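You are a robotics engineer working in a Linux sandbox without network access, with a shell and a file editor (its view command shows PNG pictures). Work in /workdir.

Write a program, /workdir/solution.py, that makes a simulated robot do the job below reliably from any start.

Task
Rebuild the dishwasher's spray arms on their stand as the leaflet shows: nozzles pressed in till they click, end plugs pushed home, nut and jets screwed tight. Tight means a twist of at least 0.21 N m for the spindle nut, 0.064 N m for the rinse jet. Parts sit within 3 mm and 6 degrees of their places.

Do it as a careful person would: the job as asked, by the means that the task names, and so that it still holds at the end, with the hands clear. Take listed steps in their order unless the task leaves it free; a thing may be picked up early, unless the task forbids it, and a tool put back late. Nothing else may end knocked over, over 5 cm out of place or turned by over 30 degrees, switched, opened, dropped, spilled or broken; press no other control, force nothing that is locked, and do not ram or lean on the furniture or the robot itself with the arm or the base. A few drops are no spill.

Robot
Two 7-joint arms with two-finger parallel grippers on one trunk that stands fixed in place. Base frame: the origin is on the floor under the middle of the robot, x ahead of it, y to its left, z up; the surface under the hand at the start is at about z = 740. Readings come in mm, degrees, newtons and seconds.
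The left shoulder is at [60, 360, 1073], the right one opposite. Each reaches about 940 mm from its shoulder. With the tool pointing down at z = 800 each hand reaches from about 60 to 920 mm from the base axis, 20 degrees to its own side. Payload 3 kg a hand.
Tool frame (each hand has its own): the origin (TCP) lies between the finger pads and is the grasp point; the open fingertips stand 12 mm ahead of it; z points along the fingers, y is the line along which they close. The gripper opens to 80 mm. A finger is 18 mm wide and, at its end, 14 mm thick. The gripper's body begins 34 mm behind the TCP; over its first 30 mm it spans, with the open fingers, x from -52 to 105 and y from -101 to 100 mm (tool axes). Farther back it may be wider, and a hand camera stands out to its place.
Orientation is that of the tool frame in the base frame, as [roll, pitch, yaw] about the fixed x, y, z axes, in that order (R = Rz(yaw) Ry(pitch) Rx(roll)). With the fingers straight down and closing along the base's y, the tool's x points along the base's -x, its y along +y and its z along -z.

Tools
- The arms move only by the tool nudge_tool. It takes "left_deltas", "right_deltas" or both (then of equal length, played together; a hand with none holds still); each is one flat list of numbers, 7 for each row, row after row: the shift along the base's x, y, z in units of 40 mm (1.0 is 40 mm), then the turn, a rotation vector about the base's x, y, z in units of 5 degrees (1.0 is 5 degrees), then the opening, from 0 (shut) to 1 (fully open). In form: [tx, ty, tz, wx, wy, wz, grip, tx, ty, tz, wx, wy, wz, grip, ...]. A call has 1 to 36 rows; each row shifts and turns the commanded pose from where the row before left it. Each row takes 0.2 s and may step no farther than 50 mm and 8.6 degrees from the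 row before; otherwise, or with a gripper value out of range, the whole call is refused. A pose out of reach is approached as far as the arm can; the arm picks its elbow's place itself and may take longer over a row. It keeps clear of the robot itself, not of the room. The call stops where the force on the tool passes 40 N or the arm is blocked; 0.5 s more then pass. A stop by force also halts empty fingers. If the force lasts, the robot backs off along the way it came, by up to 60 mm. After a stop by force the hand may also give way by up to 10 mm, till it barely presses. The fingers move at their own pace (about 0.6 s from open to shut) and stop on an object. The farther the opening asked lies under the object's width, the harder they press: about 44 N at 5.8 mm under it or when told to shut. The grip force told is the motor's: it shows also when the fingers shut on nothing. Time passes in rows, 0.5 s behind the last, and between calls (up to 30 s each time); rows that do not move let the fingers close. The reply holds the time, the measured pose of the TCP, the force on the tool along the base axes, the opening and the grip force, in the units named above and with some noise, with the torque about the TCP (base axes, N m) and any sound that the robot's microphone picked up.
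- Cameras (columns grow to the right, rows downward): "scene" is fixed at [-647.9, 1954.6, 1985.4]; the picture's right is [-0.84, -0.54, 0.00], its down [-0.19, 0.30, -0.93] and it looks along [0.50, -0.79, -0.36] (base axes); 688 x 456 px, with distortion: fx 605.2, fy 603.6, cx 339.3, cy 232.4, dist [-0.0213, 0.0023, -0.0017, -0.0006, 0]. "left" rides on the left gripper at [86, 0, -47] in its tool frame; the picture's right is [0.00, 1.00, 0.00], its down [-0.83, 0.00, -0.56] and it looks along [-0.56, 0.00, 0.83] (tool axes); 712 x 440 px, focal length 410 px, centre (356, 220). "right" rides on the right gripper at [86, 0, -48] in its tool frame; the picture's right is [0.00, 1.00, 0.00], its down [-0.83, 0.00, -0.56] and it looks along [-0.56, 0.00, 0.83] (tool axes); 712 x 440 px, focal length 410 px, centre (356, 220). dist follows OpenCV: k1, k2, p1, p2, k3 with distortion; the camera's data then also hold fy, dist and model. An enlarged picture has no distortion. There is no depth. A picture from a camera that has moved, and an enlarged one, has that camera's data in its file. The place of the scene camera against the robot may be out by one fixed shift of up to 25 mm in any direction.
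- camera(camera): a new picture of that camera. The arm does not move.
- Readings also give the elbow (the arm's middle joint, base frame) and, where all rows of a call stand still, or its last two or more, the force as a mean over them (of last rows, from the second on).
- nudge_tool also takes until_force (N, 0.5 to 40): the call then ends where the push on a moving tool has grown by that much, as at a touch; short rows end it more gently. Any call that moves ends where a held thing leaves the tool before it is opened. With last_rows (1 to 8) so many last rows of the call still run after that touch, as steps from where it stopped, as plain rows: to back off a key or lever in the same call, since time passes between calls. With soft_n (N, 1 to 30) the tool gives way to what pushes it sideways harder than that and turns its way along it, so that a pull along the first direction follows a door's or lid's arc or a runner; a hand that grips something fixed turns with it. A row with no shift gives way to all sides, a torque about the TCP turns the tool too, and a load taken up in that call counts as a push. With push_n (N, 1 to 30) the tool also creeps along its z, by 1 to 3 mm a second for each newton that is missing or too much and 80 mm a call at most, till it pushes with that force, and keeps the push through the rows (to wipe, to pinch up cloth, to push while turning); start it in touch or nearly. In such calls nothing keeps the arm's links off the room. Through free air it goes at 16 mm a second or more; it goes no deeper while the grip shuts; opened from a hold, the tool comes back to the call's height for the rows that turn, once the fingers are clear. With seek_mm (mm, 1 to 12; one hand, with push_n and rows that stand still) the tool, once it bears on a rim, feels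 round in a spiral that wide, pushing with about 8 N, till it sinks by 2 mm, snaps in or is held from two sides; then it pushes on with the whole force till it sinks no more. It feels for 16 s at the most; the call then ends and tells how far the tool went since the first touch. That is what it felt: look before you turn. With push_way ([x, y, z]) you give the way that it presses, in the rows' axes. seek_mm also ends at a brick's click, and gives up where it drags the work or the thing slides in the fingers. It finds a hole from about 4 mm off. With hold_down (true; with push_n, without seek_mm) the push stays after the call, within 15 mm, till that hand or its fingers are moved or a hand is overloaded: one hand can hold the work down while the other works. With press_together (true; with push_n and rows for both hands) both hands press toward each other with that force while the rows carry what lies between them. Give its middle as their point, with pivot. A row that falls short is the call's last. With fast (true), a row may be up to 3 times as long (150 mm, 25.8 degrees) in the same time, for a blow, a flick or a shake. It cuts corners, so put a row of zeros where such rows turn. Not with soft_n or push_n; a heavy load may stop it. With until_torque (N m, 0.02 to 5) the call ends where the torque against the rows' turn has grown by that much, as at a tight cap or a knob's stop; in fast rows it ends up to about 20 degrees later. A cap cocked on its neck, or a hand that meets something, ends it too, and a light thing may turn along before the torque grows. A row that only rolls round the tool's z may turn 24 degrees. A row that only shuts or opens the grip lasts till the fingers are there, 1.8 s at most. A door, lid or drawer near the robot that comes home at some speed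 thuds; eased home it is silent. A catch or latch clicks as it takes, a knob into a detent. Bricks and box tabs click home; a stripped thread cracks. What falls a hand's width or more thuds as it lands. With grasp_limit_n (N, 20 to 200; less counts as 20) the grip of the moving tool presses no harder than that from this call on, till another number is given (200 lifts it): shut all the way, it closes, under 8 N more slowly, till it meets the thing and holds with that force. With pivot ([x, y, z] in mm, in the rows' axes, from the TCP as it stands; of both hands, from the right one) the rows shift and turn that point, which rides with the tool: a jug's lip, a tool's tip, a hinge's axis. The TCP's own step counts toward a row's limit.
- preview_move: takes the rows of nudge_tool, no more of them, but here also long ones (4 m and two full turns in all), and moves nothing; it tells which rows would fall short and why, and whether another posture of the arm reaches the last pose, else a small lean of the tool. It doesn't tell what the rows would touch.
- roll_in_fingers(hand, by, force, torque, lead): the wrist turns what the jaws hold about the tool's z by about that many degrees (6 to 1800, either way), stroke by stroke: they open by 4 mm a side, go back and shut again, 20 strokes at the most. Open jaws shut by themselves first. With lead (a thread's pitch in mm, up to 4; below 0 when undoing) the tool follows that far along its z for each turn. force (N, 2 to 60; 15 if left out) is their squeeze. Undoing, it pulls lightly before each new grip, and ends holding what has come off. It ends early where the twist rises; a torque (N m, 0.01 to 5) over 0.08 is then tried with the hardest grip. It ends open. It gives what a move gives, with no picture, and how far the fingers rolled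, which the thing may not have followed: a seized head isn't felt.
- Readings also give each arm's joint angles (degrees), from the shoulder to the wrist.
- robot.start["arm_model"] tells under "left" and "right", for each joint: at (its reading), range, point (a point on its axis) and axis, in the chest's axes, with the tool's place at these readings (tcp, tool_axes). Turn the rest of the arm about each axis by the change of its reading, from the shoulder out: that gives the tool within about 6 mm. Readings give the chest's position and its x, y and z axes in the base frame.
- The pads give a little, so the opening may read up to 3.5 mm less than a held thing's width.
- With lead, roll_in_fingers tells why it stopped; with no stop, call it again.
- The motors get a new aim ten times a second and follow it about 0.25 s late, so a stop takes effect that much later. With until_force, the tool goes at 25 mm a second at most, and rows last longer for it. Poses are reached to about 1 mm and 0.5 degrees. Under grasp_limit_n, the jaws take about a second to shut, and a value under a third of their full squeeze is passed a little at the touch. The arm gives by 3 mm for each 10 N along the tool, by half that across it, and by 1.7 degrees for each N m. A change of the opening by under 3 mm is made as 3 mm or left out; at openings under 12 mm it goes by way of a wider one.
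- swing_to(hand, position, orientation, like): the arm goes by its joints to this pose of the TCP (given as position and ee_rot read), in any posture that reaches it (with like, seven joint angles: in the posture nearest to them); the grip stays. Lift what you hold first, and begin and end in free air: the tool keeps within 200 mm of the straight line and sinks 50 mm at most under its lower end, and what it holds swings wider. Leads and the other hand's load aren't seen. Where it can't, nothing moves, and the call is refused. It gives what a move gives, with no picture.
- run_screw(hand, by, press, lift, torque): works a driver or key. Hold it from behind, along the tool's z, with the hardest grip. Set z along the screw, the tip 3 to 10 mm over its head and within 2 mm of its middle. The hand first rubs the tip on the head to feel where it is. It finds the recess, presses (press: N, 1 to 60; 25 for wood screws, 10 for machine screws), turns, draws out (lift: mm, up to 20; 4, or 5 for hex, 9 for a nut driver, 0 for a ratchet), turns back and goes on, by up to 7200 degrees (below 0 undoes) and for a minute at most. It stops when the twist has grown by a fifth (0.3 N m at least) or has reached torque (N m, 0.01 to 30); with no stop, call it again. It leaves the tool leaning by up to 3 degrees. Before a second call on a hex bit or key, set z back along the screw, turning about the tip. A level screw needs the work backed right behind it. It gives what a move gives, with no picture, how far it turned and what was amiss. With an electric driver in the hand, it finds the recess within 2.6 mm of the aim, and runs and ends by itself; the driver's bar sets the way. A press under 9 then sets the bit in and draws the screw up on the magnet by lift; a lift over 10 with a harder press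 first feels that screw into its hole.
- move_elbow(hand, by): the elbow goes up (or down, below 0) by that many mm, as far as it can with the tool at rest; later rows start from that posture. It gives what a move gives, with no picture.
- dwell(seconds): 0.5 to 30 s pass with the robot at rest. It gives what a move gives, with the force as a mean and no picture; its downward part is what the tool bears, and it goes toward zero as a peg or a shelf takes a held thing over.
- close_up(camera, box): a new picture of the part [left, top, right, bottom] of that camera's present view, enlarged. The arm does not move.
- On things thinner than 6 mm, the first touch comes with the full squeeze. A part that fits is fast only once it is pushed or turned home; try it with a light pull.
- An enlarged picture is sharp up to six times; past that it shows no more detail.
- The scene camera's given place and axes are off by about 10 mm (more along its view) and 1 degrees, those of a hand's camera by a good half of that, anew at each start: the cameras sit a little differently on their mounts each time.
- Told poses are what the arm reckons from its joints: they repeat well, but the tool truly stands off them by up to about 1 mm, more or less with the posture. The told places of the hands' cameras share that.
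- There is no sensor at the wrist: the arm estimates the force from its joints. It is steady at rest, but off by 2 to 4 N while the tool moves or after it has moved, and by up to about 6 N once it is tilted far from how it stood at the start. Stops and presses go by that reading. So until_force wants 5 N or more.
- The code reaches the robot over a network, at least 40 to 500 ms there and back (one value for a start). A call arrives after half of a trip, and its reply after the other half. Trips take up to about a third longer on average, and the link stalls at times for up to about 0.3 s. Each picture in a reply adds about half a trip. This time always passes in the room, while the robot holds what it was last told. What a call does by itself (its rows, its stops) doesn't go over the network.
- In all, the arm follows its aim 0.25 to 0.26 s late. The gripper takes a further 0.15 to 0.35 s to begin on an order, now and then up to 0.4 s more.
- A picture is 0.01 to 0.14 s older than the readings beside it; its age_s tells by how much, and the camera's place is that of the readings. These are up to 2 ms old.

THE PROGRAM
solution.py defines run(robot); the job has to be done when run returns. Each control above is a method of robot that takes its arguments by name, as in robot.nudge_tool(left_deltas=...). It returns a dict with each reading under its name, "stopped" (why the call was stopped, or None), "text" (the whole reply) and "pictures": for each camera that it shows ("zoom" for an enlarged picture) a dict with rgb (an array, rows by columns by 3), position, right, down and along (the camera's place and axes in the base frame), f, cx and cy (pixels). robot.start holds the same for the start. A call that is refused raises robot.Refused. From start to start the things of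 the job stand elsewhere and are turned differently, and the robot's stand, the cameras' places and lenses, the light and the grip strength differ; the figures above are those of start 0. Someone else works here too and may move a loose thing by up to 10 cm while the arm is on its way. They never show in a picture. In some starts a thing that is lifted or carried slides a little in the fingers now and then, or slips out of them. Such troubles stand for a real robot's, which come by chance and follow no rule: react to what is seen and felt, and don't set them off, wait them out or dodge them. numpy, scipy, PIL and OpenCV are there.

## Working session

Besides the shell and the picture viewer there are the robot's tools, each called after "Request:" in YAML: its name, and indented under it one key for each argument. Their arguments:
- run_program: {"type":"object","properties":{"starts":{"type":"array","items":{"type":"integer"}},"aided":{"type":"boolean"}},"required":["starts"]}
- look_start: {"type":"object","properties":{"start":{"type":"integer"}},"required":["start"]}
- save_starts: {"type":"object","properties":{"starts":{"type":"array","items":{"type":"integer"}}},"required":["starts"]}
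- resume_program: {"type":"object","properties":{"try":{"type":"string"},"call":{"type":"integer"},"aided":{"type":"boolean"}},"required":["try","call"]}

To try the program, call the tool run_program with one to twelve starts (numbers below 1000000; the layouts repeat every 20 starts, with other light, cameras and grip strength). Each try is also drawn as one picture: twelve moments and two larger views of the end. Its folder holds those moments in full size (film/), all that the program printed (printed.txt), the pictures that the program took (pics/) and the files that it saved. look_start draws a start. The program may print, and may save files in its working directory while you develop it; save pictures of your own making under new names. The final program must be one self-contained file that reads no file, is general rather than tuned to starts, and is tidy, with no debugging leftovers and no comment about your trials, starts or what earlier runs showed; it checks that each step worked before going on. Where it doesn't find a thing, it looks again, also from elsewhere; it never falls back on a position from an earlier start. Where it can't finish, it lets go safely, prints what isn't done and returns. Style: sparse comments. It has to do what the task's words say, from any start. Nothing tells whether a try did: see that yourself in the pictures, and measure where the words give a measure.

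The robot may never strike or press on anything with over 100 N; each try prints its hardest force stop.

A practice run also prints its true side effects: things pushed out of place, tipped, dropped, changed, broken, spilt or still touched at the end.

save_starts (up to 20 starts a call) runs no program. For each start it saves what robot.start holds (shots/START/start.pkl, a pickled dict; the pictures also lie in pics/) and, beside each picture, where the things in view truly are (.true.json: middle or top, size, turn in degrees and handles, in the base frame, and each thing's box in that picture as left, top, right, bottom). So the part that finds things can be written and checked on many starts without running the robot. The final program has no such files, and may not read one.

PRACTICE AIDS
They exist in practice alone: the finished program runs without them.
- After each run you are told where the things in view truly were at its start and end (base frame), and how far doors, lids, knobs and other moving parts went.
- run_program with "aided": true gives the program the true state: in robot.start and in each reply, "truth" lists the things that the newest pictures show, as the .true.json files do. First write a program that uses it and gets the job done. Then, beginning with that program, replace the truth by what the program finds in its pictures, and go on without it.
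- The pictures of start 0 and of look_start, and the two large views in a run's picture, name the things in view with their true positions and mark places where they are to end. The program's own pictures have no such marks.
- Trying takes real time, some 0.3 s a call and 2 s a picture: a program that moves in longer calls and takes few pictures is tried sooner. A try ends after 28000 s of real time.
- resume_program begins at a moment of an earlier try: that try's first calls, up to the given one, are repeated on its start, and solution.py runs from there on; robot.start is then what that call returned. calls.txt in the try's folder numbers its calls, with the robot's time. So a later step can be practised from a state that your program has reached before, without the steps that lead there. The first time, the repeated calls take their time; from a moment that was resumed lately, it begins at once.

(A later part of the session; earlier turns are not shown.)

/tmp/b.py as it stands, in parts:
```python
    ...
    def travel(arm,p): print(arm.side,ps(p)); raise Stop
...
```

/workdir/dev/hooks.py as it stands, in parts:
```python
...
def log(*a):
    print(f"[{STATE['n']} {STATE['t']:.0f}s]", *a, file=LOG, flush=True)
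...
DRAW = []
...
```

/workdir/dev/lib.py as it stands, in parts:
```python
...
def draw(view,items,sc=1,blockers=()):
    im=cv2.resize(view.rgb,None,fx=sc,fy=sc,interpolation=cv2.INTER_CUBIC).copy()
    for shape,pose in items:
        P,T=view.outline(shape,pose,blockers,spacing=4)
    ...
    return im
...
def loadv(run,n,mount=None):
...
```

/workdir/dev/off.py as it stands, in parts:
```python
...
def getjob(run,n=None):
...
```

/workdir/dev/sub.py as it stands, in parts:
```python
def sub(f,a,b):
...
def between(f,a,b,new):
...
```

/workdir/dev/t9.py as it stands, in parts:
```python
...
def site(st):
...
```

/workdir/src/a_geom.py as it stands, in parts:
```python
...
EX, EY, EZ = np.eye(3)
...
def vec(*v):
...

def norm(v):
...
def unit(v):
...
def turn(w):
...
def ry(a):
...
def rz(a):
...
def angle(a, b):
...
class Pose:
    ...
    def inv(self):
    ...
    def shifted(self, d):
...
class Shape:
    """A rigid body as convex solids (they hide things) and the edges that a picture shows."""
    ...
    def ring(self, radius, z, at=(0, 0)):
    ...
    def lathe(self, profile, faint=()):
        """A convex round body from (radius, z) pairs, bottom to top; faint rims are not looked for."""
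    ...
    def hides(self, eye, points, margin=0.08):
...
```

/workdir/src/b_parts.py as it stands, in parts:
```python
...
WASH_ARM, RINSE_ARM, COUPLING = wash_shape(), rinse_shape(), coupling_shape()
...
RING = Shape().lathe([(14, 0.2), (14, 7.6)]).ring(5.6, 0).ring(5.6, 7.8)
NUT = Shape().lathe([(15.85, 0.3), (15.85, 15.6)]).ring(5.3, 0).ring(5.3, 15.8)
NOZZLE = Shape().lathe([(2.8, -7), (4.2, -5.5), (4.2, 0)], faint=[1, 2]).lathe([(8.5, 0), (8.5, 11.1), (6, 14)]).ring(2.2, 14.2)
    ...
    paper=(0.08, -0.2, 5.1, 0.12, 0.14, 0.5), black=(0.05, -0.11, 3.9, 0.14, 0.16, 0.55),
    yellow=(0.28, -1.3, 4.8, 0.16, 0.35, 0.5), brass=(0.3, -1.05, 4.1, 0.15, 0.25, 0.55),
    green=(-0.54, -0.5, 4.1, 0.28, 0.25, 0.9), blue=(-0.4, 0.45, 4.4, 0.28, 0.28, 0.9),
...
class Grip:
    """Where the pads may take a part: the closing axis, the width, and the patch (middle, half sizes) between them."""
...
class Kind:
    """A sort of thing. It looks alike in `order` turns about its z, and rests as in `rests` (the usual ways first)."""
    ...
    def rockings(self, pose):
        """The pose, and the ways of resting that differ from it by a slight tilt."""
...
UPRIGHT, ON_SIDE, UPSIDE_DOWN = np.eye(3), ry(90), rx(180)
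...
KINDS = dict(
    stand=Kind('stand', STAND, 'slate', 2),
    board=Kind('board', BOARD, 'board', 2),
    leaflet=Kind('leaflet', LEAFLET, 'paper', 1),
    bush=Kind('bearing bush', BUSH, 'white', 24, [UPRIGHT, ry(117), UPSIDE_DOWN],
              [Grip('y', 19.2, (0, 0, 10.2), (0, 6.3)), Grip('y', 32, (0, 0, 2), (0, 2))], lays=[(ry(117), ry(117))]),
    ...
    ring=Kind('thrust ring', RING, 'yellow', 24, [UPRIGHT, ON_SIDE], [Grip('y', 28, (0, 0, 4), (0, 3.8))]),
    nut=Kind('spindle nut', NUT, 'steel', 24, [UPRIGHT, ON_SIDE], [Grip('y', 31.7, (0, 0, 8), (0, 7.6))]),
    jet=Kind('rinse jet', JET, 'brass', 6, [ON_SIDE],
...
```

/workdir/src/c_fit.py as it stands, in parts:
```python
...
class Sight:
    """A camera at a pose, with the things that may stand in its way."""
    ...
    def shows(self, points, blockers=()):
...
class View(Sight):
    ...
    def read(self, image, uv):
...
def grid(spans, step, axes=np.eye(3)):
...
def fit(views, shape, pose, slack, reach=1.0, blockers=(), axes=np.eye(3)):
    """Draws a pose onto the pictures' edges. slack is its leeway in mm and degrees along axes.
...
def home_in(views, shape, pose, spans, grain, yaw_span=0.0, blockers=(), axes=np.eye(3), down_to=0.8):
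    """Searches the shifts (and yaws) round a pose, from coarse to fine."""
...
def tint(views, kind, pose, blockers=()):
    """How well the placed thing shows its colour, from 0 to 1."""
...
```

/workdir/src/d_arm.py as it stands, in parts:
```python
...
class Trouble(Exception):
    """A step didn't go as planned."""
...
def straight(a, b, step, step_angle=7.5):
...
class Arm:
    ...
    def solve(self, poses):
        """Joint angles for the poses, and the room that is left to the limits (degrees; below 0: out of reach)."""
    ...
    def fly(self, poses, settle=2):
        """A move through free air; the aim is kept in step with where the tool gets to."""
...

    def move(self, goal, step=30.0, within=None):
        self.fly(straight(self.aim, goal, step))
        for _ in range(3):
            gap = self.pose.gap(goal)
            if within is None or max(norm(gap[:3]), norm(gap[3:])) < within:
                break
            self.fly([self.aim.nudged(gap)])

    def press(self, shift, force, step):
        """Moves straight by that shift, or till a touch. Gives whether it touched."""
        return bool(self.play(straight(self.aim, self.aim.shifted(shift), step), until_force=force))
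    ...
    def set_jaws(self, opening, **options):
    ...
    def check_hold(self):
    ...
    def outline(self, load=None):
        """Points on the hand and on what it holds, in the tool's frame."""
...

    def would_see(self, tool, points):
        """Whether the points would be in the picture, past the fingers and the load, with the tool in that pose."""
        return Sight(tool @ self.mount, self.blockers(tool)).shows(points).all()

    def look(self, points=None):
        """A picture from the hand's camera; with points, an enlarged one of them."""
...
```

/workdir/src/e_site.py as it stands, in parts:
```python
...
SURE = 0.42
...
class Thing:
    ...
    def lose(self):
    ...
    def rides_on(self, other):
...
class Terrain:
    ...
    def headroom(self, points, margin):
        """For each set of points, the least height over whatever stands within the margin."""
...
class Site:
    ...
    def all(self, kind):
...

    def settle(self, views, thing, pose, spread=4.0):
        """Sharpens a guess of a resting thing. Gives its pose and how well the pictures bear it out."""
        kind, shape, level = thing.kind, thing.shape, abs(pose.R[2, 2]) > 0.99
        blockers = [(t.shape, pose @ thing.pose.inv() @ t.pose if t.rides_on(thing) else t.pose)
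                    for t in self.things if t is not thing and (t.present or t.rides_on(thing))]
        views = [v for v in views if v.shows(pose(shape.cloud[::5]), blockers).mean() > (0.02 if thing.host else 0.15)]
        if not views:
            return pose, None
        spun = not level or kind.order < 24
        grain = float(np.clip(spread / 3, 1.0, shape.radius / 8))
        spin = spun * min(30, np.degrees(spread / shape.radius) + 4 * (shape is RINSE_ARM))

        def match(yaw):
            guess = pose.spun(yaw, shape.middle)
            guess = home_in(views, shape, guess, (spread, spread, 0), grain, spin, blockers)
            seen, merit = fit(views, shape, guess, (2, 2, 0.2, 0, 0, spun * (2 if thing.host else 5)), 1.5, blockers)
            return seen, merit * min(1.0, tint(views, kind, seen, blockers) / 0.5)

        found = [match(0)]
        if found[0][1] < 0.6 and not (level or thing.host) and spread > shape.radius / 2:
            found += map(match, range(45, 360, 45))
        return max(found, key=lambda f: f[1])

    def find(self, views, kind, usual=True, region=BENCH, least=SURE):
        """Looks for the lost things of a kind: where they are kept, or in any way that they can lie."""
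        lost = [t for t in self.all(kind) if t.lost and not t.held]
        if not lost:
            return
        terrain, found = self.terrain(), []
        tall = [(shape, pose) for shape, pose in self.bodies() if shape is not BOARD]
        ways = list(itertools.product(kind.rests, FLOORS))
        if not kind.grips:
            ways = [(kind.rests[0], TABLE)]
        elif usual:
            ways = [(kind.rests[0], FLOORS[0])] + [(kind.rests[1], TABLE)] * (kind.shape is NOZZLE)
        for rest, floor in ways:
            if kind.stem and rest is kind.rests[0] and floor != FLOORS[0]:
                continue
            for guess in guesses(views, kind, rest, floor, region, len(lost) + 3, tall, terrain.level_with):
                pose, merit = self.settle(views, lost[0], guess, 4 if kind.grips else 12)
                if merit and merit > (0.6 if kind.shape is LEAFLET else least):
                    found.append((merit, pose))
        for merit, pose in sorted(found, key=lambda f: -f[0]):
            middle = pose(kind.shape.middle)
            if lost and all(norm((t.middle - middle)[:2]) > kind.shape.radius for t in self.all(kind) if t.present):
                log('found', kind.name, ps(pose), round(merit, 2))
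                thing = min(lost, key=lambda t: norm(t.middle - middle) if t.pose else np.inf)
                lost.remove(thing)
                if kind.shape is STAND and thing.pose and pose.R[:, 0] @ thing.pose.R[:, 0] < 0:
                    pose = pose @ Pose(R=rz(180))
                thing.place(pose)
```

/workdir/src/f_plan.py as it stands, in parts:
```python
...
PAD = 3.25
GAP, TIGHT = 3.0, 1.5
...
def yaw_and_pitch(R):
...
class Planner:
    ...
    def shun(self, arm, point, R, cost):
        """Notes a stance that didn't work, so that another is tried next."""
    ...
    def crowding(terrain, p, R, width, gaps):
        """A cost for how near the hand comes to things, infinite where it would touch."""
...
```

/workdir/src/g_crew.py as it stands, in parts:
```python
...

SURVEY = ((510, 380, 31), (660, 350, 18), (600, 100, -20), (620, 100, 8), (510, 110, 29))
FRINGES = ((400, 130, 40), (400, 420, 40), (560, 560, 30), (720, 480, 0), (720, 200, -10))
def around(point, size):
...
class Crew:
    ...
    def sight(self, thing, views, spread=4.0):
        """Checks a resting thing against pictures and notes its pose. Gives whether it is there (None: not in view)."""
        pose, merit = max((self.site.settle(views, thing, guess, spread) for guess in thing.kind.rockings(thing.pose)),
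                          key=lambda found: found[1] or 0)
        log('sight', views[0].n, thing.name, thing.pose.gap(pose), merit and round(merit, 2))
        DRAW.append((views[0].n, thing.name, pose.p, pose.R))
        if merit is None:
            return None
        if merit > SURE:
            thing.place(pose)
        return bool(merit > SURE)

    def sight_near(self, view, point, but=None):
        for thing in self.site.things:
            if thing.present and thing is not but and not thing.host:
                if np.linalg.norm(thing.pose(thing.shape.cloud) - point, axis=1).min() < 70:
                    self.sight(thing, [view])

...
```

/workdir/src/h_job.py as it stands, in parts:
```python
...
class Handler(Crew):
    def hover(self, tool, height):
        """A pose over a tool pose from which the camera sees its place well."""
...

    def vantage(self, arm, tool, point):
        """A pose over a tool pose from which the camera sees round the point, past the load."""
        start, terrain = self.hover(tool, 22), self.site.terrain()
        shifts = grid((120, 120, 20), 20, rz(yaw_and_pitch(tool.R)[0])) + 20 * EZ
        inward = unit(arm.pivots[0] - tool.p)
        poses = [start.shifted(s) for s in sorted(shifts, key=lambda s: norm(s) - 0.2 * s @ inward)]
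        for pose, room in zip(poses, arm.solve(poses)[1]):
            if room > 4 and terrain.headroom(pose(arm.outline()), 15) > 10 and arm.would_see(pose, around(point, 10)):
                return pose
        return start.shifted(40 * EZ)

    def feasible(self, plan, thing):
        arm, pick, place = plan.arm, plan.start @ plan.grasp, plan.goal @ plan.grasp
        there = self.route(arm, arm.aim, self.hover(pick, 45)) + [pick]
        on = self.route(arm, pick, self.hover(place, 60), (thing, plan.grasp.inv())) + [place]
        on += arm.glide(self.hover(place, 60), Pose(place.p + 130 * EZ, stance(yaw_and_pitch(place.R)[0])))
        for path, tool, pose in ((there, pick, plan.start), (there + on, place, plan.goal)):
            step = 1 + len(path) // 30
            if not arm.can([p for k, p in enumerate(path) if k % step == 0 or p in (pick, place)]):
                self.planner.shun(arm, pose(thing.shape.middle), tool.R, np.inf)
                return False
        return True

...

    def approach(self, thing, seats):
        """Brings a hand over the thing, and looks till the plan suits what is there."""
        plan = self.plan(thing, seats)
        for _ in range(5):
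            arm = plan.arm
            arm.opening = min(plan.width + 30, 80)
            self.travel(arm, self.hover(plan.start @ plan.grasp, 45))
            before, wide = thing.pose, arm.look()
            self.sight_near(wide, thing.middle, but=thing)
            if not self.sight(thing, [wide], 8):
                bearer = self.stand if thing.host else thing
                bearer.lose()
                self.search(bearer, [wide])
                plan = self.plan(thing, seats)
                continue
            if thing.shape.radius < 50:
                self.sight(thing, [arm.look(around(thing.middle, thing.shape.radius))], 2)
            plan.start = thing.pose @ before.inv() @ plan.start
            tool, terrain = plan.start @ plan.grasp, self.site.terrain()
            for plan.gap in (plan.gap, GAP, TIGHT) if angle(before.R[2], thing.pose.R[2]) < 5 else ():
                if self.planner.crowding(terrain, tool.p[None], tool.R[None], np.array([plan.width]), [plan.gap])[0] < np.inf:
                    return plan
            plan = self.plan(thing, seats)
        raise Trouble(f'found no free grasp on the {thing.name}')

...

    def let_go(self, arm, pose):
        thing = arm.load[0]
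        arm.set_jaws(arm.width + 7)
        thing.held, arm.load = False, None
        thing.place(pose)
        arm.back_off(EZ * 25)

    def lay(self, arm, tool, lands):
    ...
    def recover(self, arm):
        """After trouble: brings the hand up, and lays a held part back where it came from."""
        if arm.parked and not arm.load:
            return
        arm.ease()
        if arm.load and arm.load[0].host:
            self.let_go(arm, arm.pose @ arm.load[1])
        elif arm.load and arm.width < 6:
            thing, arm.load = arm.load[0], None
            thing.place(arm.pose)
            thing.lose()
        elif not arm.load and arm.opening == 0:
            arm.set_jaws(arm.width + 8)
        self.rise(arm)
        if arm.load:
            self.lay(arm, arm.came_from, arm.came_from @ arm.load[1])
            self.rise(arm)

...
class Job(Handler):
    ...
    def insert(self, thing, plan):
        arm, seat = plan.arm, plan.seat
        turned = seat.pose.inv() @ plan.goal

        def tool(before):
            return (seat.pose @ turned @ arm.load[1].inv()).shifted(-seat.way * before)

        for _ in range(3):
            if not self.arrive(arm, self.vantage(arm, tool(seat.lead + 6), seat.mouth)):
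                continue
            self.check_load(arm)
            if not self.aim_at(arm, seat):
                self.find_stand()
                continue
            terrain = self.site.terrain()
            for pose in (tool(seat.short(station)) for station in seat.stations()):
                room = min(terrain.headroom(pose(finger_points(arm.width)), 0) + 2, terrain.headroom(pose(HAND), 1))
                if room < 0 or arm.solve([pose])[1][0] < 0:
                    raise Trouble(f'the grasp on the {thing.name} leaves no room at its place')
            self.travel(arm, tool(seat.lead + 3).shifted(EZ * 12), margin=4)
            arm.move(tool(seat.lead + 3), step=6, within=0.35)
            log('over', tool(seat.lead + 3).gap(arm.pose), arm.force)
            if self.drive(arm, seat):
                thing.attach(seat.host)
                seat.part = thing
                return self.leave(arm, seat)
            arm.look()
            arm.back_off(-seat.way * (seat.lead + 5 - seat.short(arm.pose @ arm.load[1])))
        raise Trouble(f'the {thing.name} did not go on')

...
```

```bash
cd /workdir; cp -r src /tmp/src_bak4; cat dev/sub.py; python3 - <<'E'
exec(open('/workdir/dev/sub.py').read())
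open('/workdir/src/a_geom.py','a').write('''

class Group:
    """A shape with others fixed on it, to be looked for as one."""

    def __init__(self, body, riders):
        self.members = [(body, Pose())] + riders
        self.cloud, self.middle, self.radius = body.cloud, body.middle, body.radius

    def edges(self, eye, step, wanted):
        points, tangents = [], []
        for shape, pose in self.members:
            p, t = shape.edges(pose.inv()(eye), step, lambda q: wanted(pose(q)))
            points.append(pose(p))
            tangents.append(t @ pose.R.T)
        points, tangents = np.vstack(points), np.vstack(tangents)
        seen = ~np.any([shape.hides(pose.inv()(eye), pose.inv()(points)) for shape, pose in self.members], 0)
        return points[seen], tangents[seen]
''')
sub('b',"NUT = Shape().lathe([(15.85, 0.3), (15.85, 15.6)]).ring(5.3, 0).ring(5.3, 15.8)",
 "NUT = Shape().lathe([(11, 0), (11, 4)], faint=[1]).lathe([(15.7, 4), (15.7, 15.7)]).ring(5.3, 0).ring(5.3, 15.7)")
sub('b',"nut=Kind('spindle nut', NUT, 'steel', 24, [UPRIGHT, ON_SIDE], [Grip('y', 31.7, (0, 0, 8), (0, 7.6))]),",
 "nut=Kind('spindle nut', NUT, 'steel', 24, [UPRIGHT, ON_SIDE, UPSIDE_DOWN],\n             [Grip('y', 31.4, (0, 0, 10), (0, 5.7))], lays=[(ON_SIDE, ON_SIDE)]),")
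sub('b',"yellow=(0.28, -1.3, 4.8, 0.16, 0.35, 0.5)","yellow=(0.3, -1.2, 4.5, 0.16, 0.35, 0.7)")
between('e',"    def settle(","    def find(",'''    def settle(self, views, thing, pose, spread=4.0):
        """Sharpens a guess of a resting thing. Gives its pose and how well the pictures bear it out."""
        kind, level = thing.kind, abs(pose.R[2, 2]) > 0.99
        riders = [t for t in self.things if t.host is thing and t.kind.stem and not t.held]
        shape = Group(thing.shape, [(t.shape, t.local) for t in riders]) if riders else thing.shape
        others = [t for t in self.things if t is not thing and t not in riders and (t.present or t.rides_on(thing))]
        blockers = [(t.shape, pose @ thing.pose.inv() @ t.pose if t.rides_on(thing) else t.pose) for t in others]
        views = [v for v in views if v.shows(pose(shape.cloud[::5]), blockers).mean() > (0.02 if thing.host else 0.15)]
        if not views:
            return pose, None
        spun = not level or kind.order < 24
        grain = float(np.clip(spread / 3, 1.0, shape.radius / 8))
        spin = spun * min(30, np.degrees(spread / shape.radius) + 4 * (kind.shape is RINSE_ARM))

        def match(guess):
            seen, merit = fit(views, shape, guess, (2, 2, 0.2, 0, 0, spun * (2 if thing.host else 5)), 1.5, blockers)
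            colour = tint(views, kind, seen, blockers)
            return seen, merit * min(1.0, colour / 0.5 if thing.lost else 1.0 if thing.host else 0.6 + colour)

        def search(yaw):
            return match(home_in(views, shape, pose.spun(yaw, shape.middle), (spread, spread, 0), grain, spin, blockers))

        best = search(0) if thing.lost else max(match(pose), search(0), key=lambda found: found[1])
        if best[1] < 0.6 and not (level or thing.host) and spread > shape.radius / 2:
            turned = max(map(search, range(45, 360, 45)), key=lambda found: found[1])
            best = turned if turned[1] > best[1] + 0.1 * (not thing.lost) else best
        return best

''')
sub('g',"SURVEY = ((510, 380, 31), (660, 350, 18), (600, 100, -20), (620, 100, 8), (510, 110, 29))","SURVEY = ((470, 380, 31), (660, 350, 18), (600, 100, -20), (620, 100, 8), (480, 110, 29))")
sub('g',"""        pose, merit = max((self.site.settle(views, thing, guess, spread) for guess in thing.kind.rockings(thing.pose)),
                          key=lambda found: found[1] or 0)
""","""        poses = [thing.pose] if thing.host else thing.kind.rockings(thing.pose)
        pose, merit = max((self.site.settle(views, thing, guess, spread) for guess in poses), key=lambda found: found[1] or 0)
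""")
E
grep -n "def sub" -A12 dev/sub.py | head -30
```

```text
def sub(f,a,b):
    f='/workdir/src/'+[x for x in __import__('os').listdir('/workdir/src') if x.startswith(f+'_')][0]
    s=open(f).read(); assert s.count(a)==1,(f,a,s.count(a)); open(f,'w').write(s.replace(a,b))
def between(f,a,b,new):
    f='/workdir/src/'+[x for x in __import__('os').listdir('/workdir/src') if x.startswith(f+'_')][0]
    s=open(f).read(); assert s.count(a)==1,(f,a,s.count(a)); i=s.index(a); j=s.index(b,i+1) if b else len(s); open(f,'w').write(s[:i]+new+s[j:])
1:def sub(f,a,b):
2-    f='/workdir/src/'+[x for x in __import__('os').listdir('/workdir/src') if x.startswith(f+'_')][0]
3-    s=open(f).read(); assert s.count(a)==1,(f,a,s.count(a)); open(f,'w').write(s.replace(a,b))
4-def between(f,a,b,new):
5-    f='/workdir/src/'+[x for x in __import__('os').listdir('/workdir/src') if x.startswith(f+'_')][0]
6-    s=open(f).read(); assert s.count(a)==1,(f,a,s.count(a)); i=s.index(a); j=s.index(b,i+1) if b else len(s); open(f,'w').write(s[:i]+new+s[j:])
```

```bash
cd /workdir; python3 - <<'E'
exec(open('/workdir/dev/sub.py').read())
sub('d','''    def would_see(self, tool, points):
        """Whether the points would be in the picture, past the fingers and the load, with the tool in that pose."""
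        return Sight(tool @ self.mount, self.blockers(tool)).shows(points).all()
''','''    def would_see(self, tool, points, bodies):
        """The share of the points that the camera would show with the tool in that pose."""
        return Sight(tool @ self.mount, self.blockers(tool)).shows(points, bodies).mean()
''')
sub('d','''        self.fly(straight(self.aim, goal, step))
        for _ in range(3):
            gap = self.pose.gap(goal)
            if within is None or max(norm(gap[:3]), norm(gap[3:])) < within:
                break
''','''        self.fly(straight(self.aim, goal, step))
        self.close_in(goal, within)

    def close_in(self, goal, within):
        for _ in range(3):
            gap = self.pose.gap(goal)
            if max(norm(gap[:3]), norm(gap[3:])) < within:
                break
''')
sub('d',"def move(self, goal, step=30.0, within=None):","def move(self, goal, step=30.0, within=np.inf):")
between('h','    def vantage(','    def feasible(','''    def vantage(self, arm, start, points, share=1.0, bodies=()):
        """The nearest pose to start from which the camera sees that share of the points."""
        terrain, inward = self.site.terrain(), unit(arm.pivots[0] - start.p)
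        shifts = grid((120, 120, 20), 20, rz(yaw_and_pitch(start.R)[0])) + 20 * EZ
        poses = [start.shifted(s) for s in sorted(shifts, key=lambda s: norm(s) - 0.2 * s @ inward)]
        for pose in poses:
            if arm.would_see(pose, points, bodies) >= share and terrain.headroom(pose(arm.outline()), 15) > 10:
                if arm.solve([pose])[1][0] > 4:
                    return pose
        return start.shifted(20 * EZ)

''')
between('h','    def approach(','    def let_go(','''    def find_under(self, arm, thing):
        """Measures a thing from just above it. Gives whether it is where it was; if not, it is searched for."""
        wide = arm.look()
        if thing.host:
            bearer, there = self.stand, self.sight_mounted(thing, wide)
        else:
            self.sight_near(wide, thing.middle, but=thing)
            bearer, there = thing, self.sight(thing, [wide], 8)
            if there and thing.shape.radius < 50:
                self.sight(thing, [arm.look(around(thing.middle, thing.shape.radius))], 2)
        if not there:
            bearer.lose()
            self.search(bearer, [wide])
        return there

    def approach(self, thing, seats):
        """Brings a hand over the thing, and looks till the plan suits what is there."""
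        plan = self.plan(thing, seats)
        for _ in range(5):
            arm, before, over = plan.arm, thing.pose, self.hover(plan.start @ plan.grasp, 45)
            arm.opening = min(plan.width + 30, 80)
            if thing.shape.radius < 50 and not thing.host:
                over = self.vantage(arm, over, thing.pose(thing.kind.core), 0.8, self.site.bodies(but=thing))
            self.travel(arm, over)
            if self.find_under(arm, thing) and angle(before.R[2], thing.pose.R[2]) < 5:
                plan.start = thing.pose @ before.inv() @ plan.start
                tool, terrain = plan.start @ plan.grasp, self.site.terrain()
                for plan.gap in (plan.gap, GAP, TIGHT):
                    if self.planner.crowding(terrain, tool.p[None], tool.R[None], np.array([plan.width]), [plan.gap])[0] < np.inf:
                        return plan
            plan = self.plan(thing, seats)
        raise Trouble(f'found no free grasp on the {thing.name}')

    def grip(self, thing, plan):
        arm, tool = plan.arm, plan.start @ plan.grasp
        arm.opening = plan.width + 2 * plan.gap
        self.travel(arm, tool.shifted(EZ * 24), margin=3)
        arm.close_in(tool.shifted(EZ * 24), 0.6)
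        blocked = arm.press(tool.p - arm.pose.p, 9, 4)
        if not blocked:
            arm.move(tool, within=0.5)
            arm.set_jaws(0)
        log('grip', thing.name, arm.width, plan.width, tool.gap(arm.pose))
        if blocked or not -3.8 - 3 * (not plan.seat) < arm.width - plan.width < 1.4:
            self.planner.shun(arm, plan.start(thing.shape.middle), tool.R, 1.0)
            raise Trouble(f'the fingers did not close on the {thing.name}')
        held, planned = arm.pose.inv() @ plan.start, plan.grasp.inv()
        arm.load, thing.held = (thing, Pose((held.p[0], planned.p[1], held.p[2]), planned.R)), True
        arm.came_from = tool

    def check_load(self, arm):
        """Measures where the part sits in the fingers: it may have slid down, and a long one may have tipped."""
        (thing, held), shape = arm.load, arm.load[0].shape
        arm.check_hold()
        view = arm.look(around((arm.pose @ held)(shape.middle), shape.radius + 3))
        view.blockers.pop()
        bodies, tool, long = self.site.bodies(), view.tool, shape.radius > 50
        # The distance from the camera is hard to see, so a part is only shifted across the line of sight.
        sight, across = unit((tool @ held)(shape.middle) - view.camera.p), tool.R[:, 1]
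        axes = np.column_stack([np.cross(across, sight), across, sight])

        def measure(guess, doubt):
            pose, merit = fit([view], shape, guess, (0.4, 0.4, 0.3 * long, 0, long, 0), 1.5, bodies, axes)
            log('   hyp', held.gap(tool.inv() @ pose), round(merit, 2))
            return merit - doubt, pose

        def slid(tilt):
            guess = tool @ Pose(EZ * PAD, ry(tilt)) @ held.shifted(-EZ * PAD)
            return home_in([view], shape, guess.shifted(-8 * EZ), (6 * long, 0, 9), 1.5, 0, bodies, rz(yaw_and_pitch(tool.R)[0]))

        found = [measure(tool @ held, 0)]
        if found[0][0] < 0.6:
            found += [measure(slid(tilt), 0.12) for tilt in (range(-10, 11, 2) if long else [0])]
        merit, seen = max(found, key=lambda f: f[0])
        log('load', view.n, thing.name, held.gap(view.tool.inv() @ seen), round(merit, 2), arm.width)
        DRAW.append((view.n, thing.name, seen.p, seen.R))
        if merit > SURE:
            arm.load = thing, tool.inv() @ seen

''')
sub('h',"self.lay(arm, arm.came_from, arm.came_from @ arm.load[1])","self.lay(arm, arm.came_from, arm.load[0].pose)")
sub('h',"self.vantage(arm, tool(seat.lead + 6), seat.mouth)","self.vantage(arm, self.hover(tool(seat.lead + 6), 22), around(seat.mouth, 10))")
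sub('g',"    def sight_near(",'''    def sight_mounted(self, thing, view):
        """Checks the stand, and the spray arms from there up to a fitted part. Gives whether the last in view is there."""
        below = self.sight_mounted(thing.host, view) if thing.host else None
        own = self.sight(thing, [view], 5) if thing.shape.radius > 50 else None
        return below if own is None else own

    def sight_near(''')
E
cat > dev/loadtest.py <<'E'
exec(open('/workdir/dev/off.py').read())
K={k.name:k for k in KINDS.values()}
import collections
res=collections.defaultdict(list); log=lambda *a:None
for run in sys.argv[1:]:
    try: D=pickle.load(open(f'/workdir/runs/{run}/draw.pkl','rb'))
    except Exception: continue
    prior=None; job=getjob(run,60)
    for t in job.site.things: t.lost=True
    for l in open(f'/workdir/runs/{run}/log.txt',errors='ignore'):
        if re.match(r'\[\d+ \d+s\] (grip|advance|laid)',l): prior=None; first='grip' in l
        m=re.match(r'\[\d+ \d+s\] load (\d+) ([a-z ]+) \[(.*?)\] (\S+)',l)
        if not m: continue
        n,name,gap=int(m[1]),m[2],np.array(m[3].split(),float)
        d=[d for d in D if d[0]==n and d[1]==name]
        if not d: continue
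        v=loadv(run,n); tool=v.tool
        if first:
            seen=tool.inv()@Pose(d[0][2],d[0][3]); prior=Pose(seen.p-gap[:3],turn(gap[3:]).T@seen.R); first=False; continue
        if prior is None: continue
        sh=K[name].shape
        ts=[t for t in v.truth or [] if name.split()[-1] in t['name']]
        if not ts: continue
        t=min(ts,key=lambda t:norm(vec(*t['centre'])-tool(prior(sh.middle))))
        c=tool.inv()(vec(*t['centre']))
        if norm(c-prior(sh.middle))>30: continue
        arm=job.arms[0]; arm.pose=tool; arm.width=v.width; arm.load=(job.site.all(K[name])[0],prior); v.blockers.append(None); arm.look=lambda p=None:v
        job.check_load(arm); new=arm.load[1]
        e0,e1=c-prior(sh.middle),c-new(sh.middle); res[name].append((e0,e1))
        if norm(e1-e0)>1.3 or norm(e1)>3: print(run,n,name,np.round(e0,1),np.round(e1,1),np.round(prior.gap(new)[4],1))
        prior=None
for k,r in res.items(): r=np.array(r); print(k,len(r),'median before',np.round(np.median(np.abs(r[:,0]),0),2),'after',np.round(np.median(np.abs(r[:,1]),0),2),'mean',np.round(np.linalg.norm(r,axis=2).mean(0),2))
E
time python3 dev/loadtest.py $(ls runs | grep "^02[56]")
```

```text
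026_start15 455 end plug [-3.5  0.   2.6] [-3.4  0.   2.7] 0.0
026_start17 485 end plug [-0.3 -0.2 -1.2] [-0.  -0.1  0.2] -0.0
026_start19 695 end plug [-2.1 -0.4  2.8] [-2.1 -0.4  2.7] -0.0
026_start19 771 end plug [-2.  -0.1  3.2] [-2.  -0.1  3.4] 0.0
026_start19 868 end plug [-2.2  0.   2.5] [-2.2  0.   2.5] 0.0
026_start3 495 end plug [ 3.3 -0.2 -4. ] [ 3.2 -0.3 -2.1] 0.0
026_start8 501 end plug [18.9 -0.9 -7.5] [18.9 -0.9 -7.5] 0.0
026_start8 599 end plug [-3.4  0.3  0.3] [-3.3  0.3  0.5] 0.0
026_start8 678 end plug [-5.5  0.4  2.9] [-5.4  0.4  3.1] 0.0
026_start8 711 end plug [ 2.   0.7 -4.1] [ 2.   0.7 -2.2] -0.0
026_start9 117 wash arm [-1.7 -0.4 13. ] [-0.  -0.2 -0.1] 0.1
bearing bush 22 median before [0.54 0.37 0.29] after [0.48 0.63 0.29] mean [0.85 0.97]
wash arm 20 median before [0.3  0.32 0.39] after [0.34 0.44 0.33] mean [1.35 0.93]
blue nozzle 61 median before [0.48 0.27 0.32] after [0.56 0.36 0.27] mean [0.98 1.03]
red nozzle 26 median before [0.35 0.3  0.6 ] after [0.33 0.33 0.6 ] mean [1.09 1.13]
end plug 35 median before [0.9  0.33 0.58] after [0.78 0.34 0.51] mean [2.35 2.22]
square coupling 6 median before [0.37 0.26 0.44] after [0.33 0.14 0.36] mean [0.82 0.66]
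rinse arm 6 median before [0.65 0.57 0.13] after [0.45 0.69 0.31] mean [0.84 0.95]
thrust ring 5 median before [0.15 0.17 0.16] after [0.21 0.36 0.42] mean [0.79 0.85]
spindle nut 6 median before [0.83 0.28 0.42] after [0.68 0.32 0.11] mean [1.08 0.94]
rinse jet 3 median before [0.23 0.5  0.79] after [0.39 0.35 0.44] mean [0.93 0.9 ]
real	0m10.308s
user	0m10.062s
sys	0m0.333s
```

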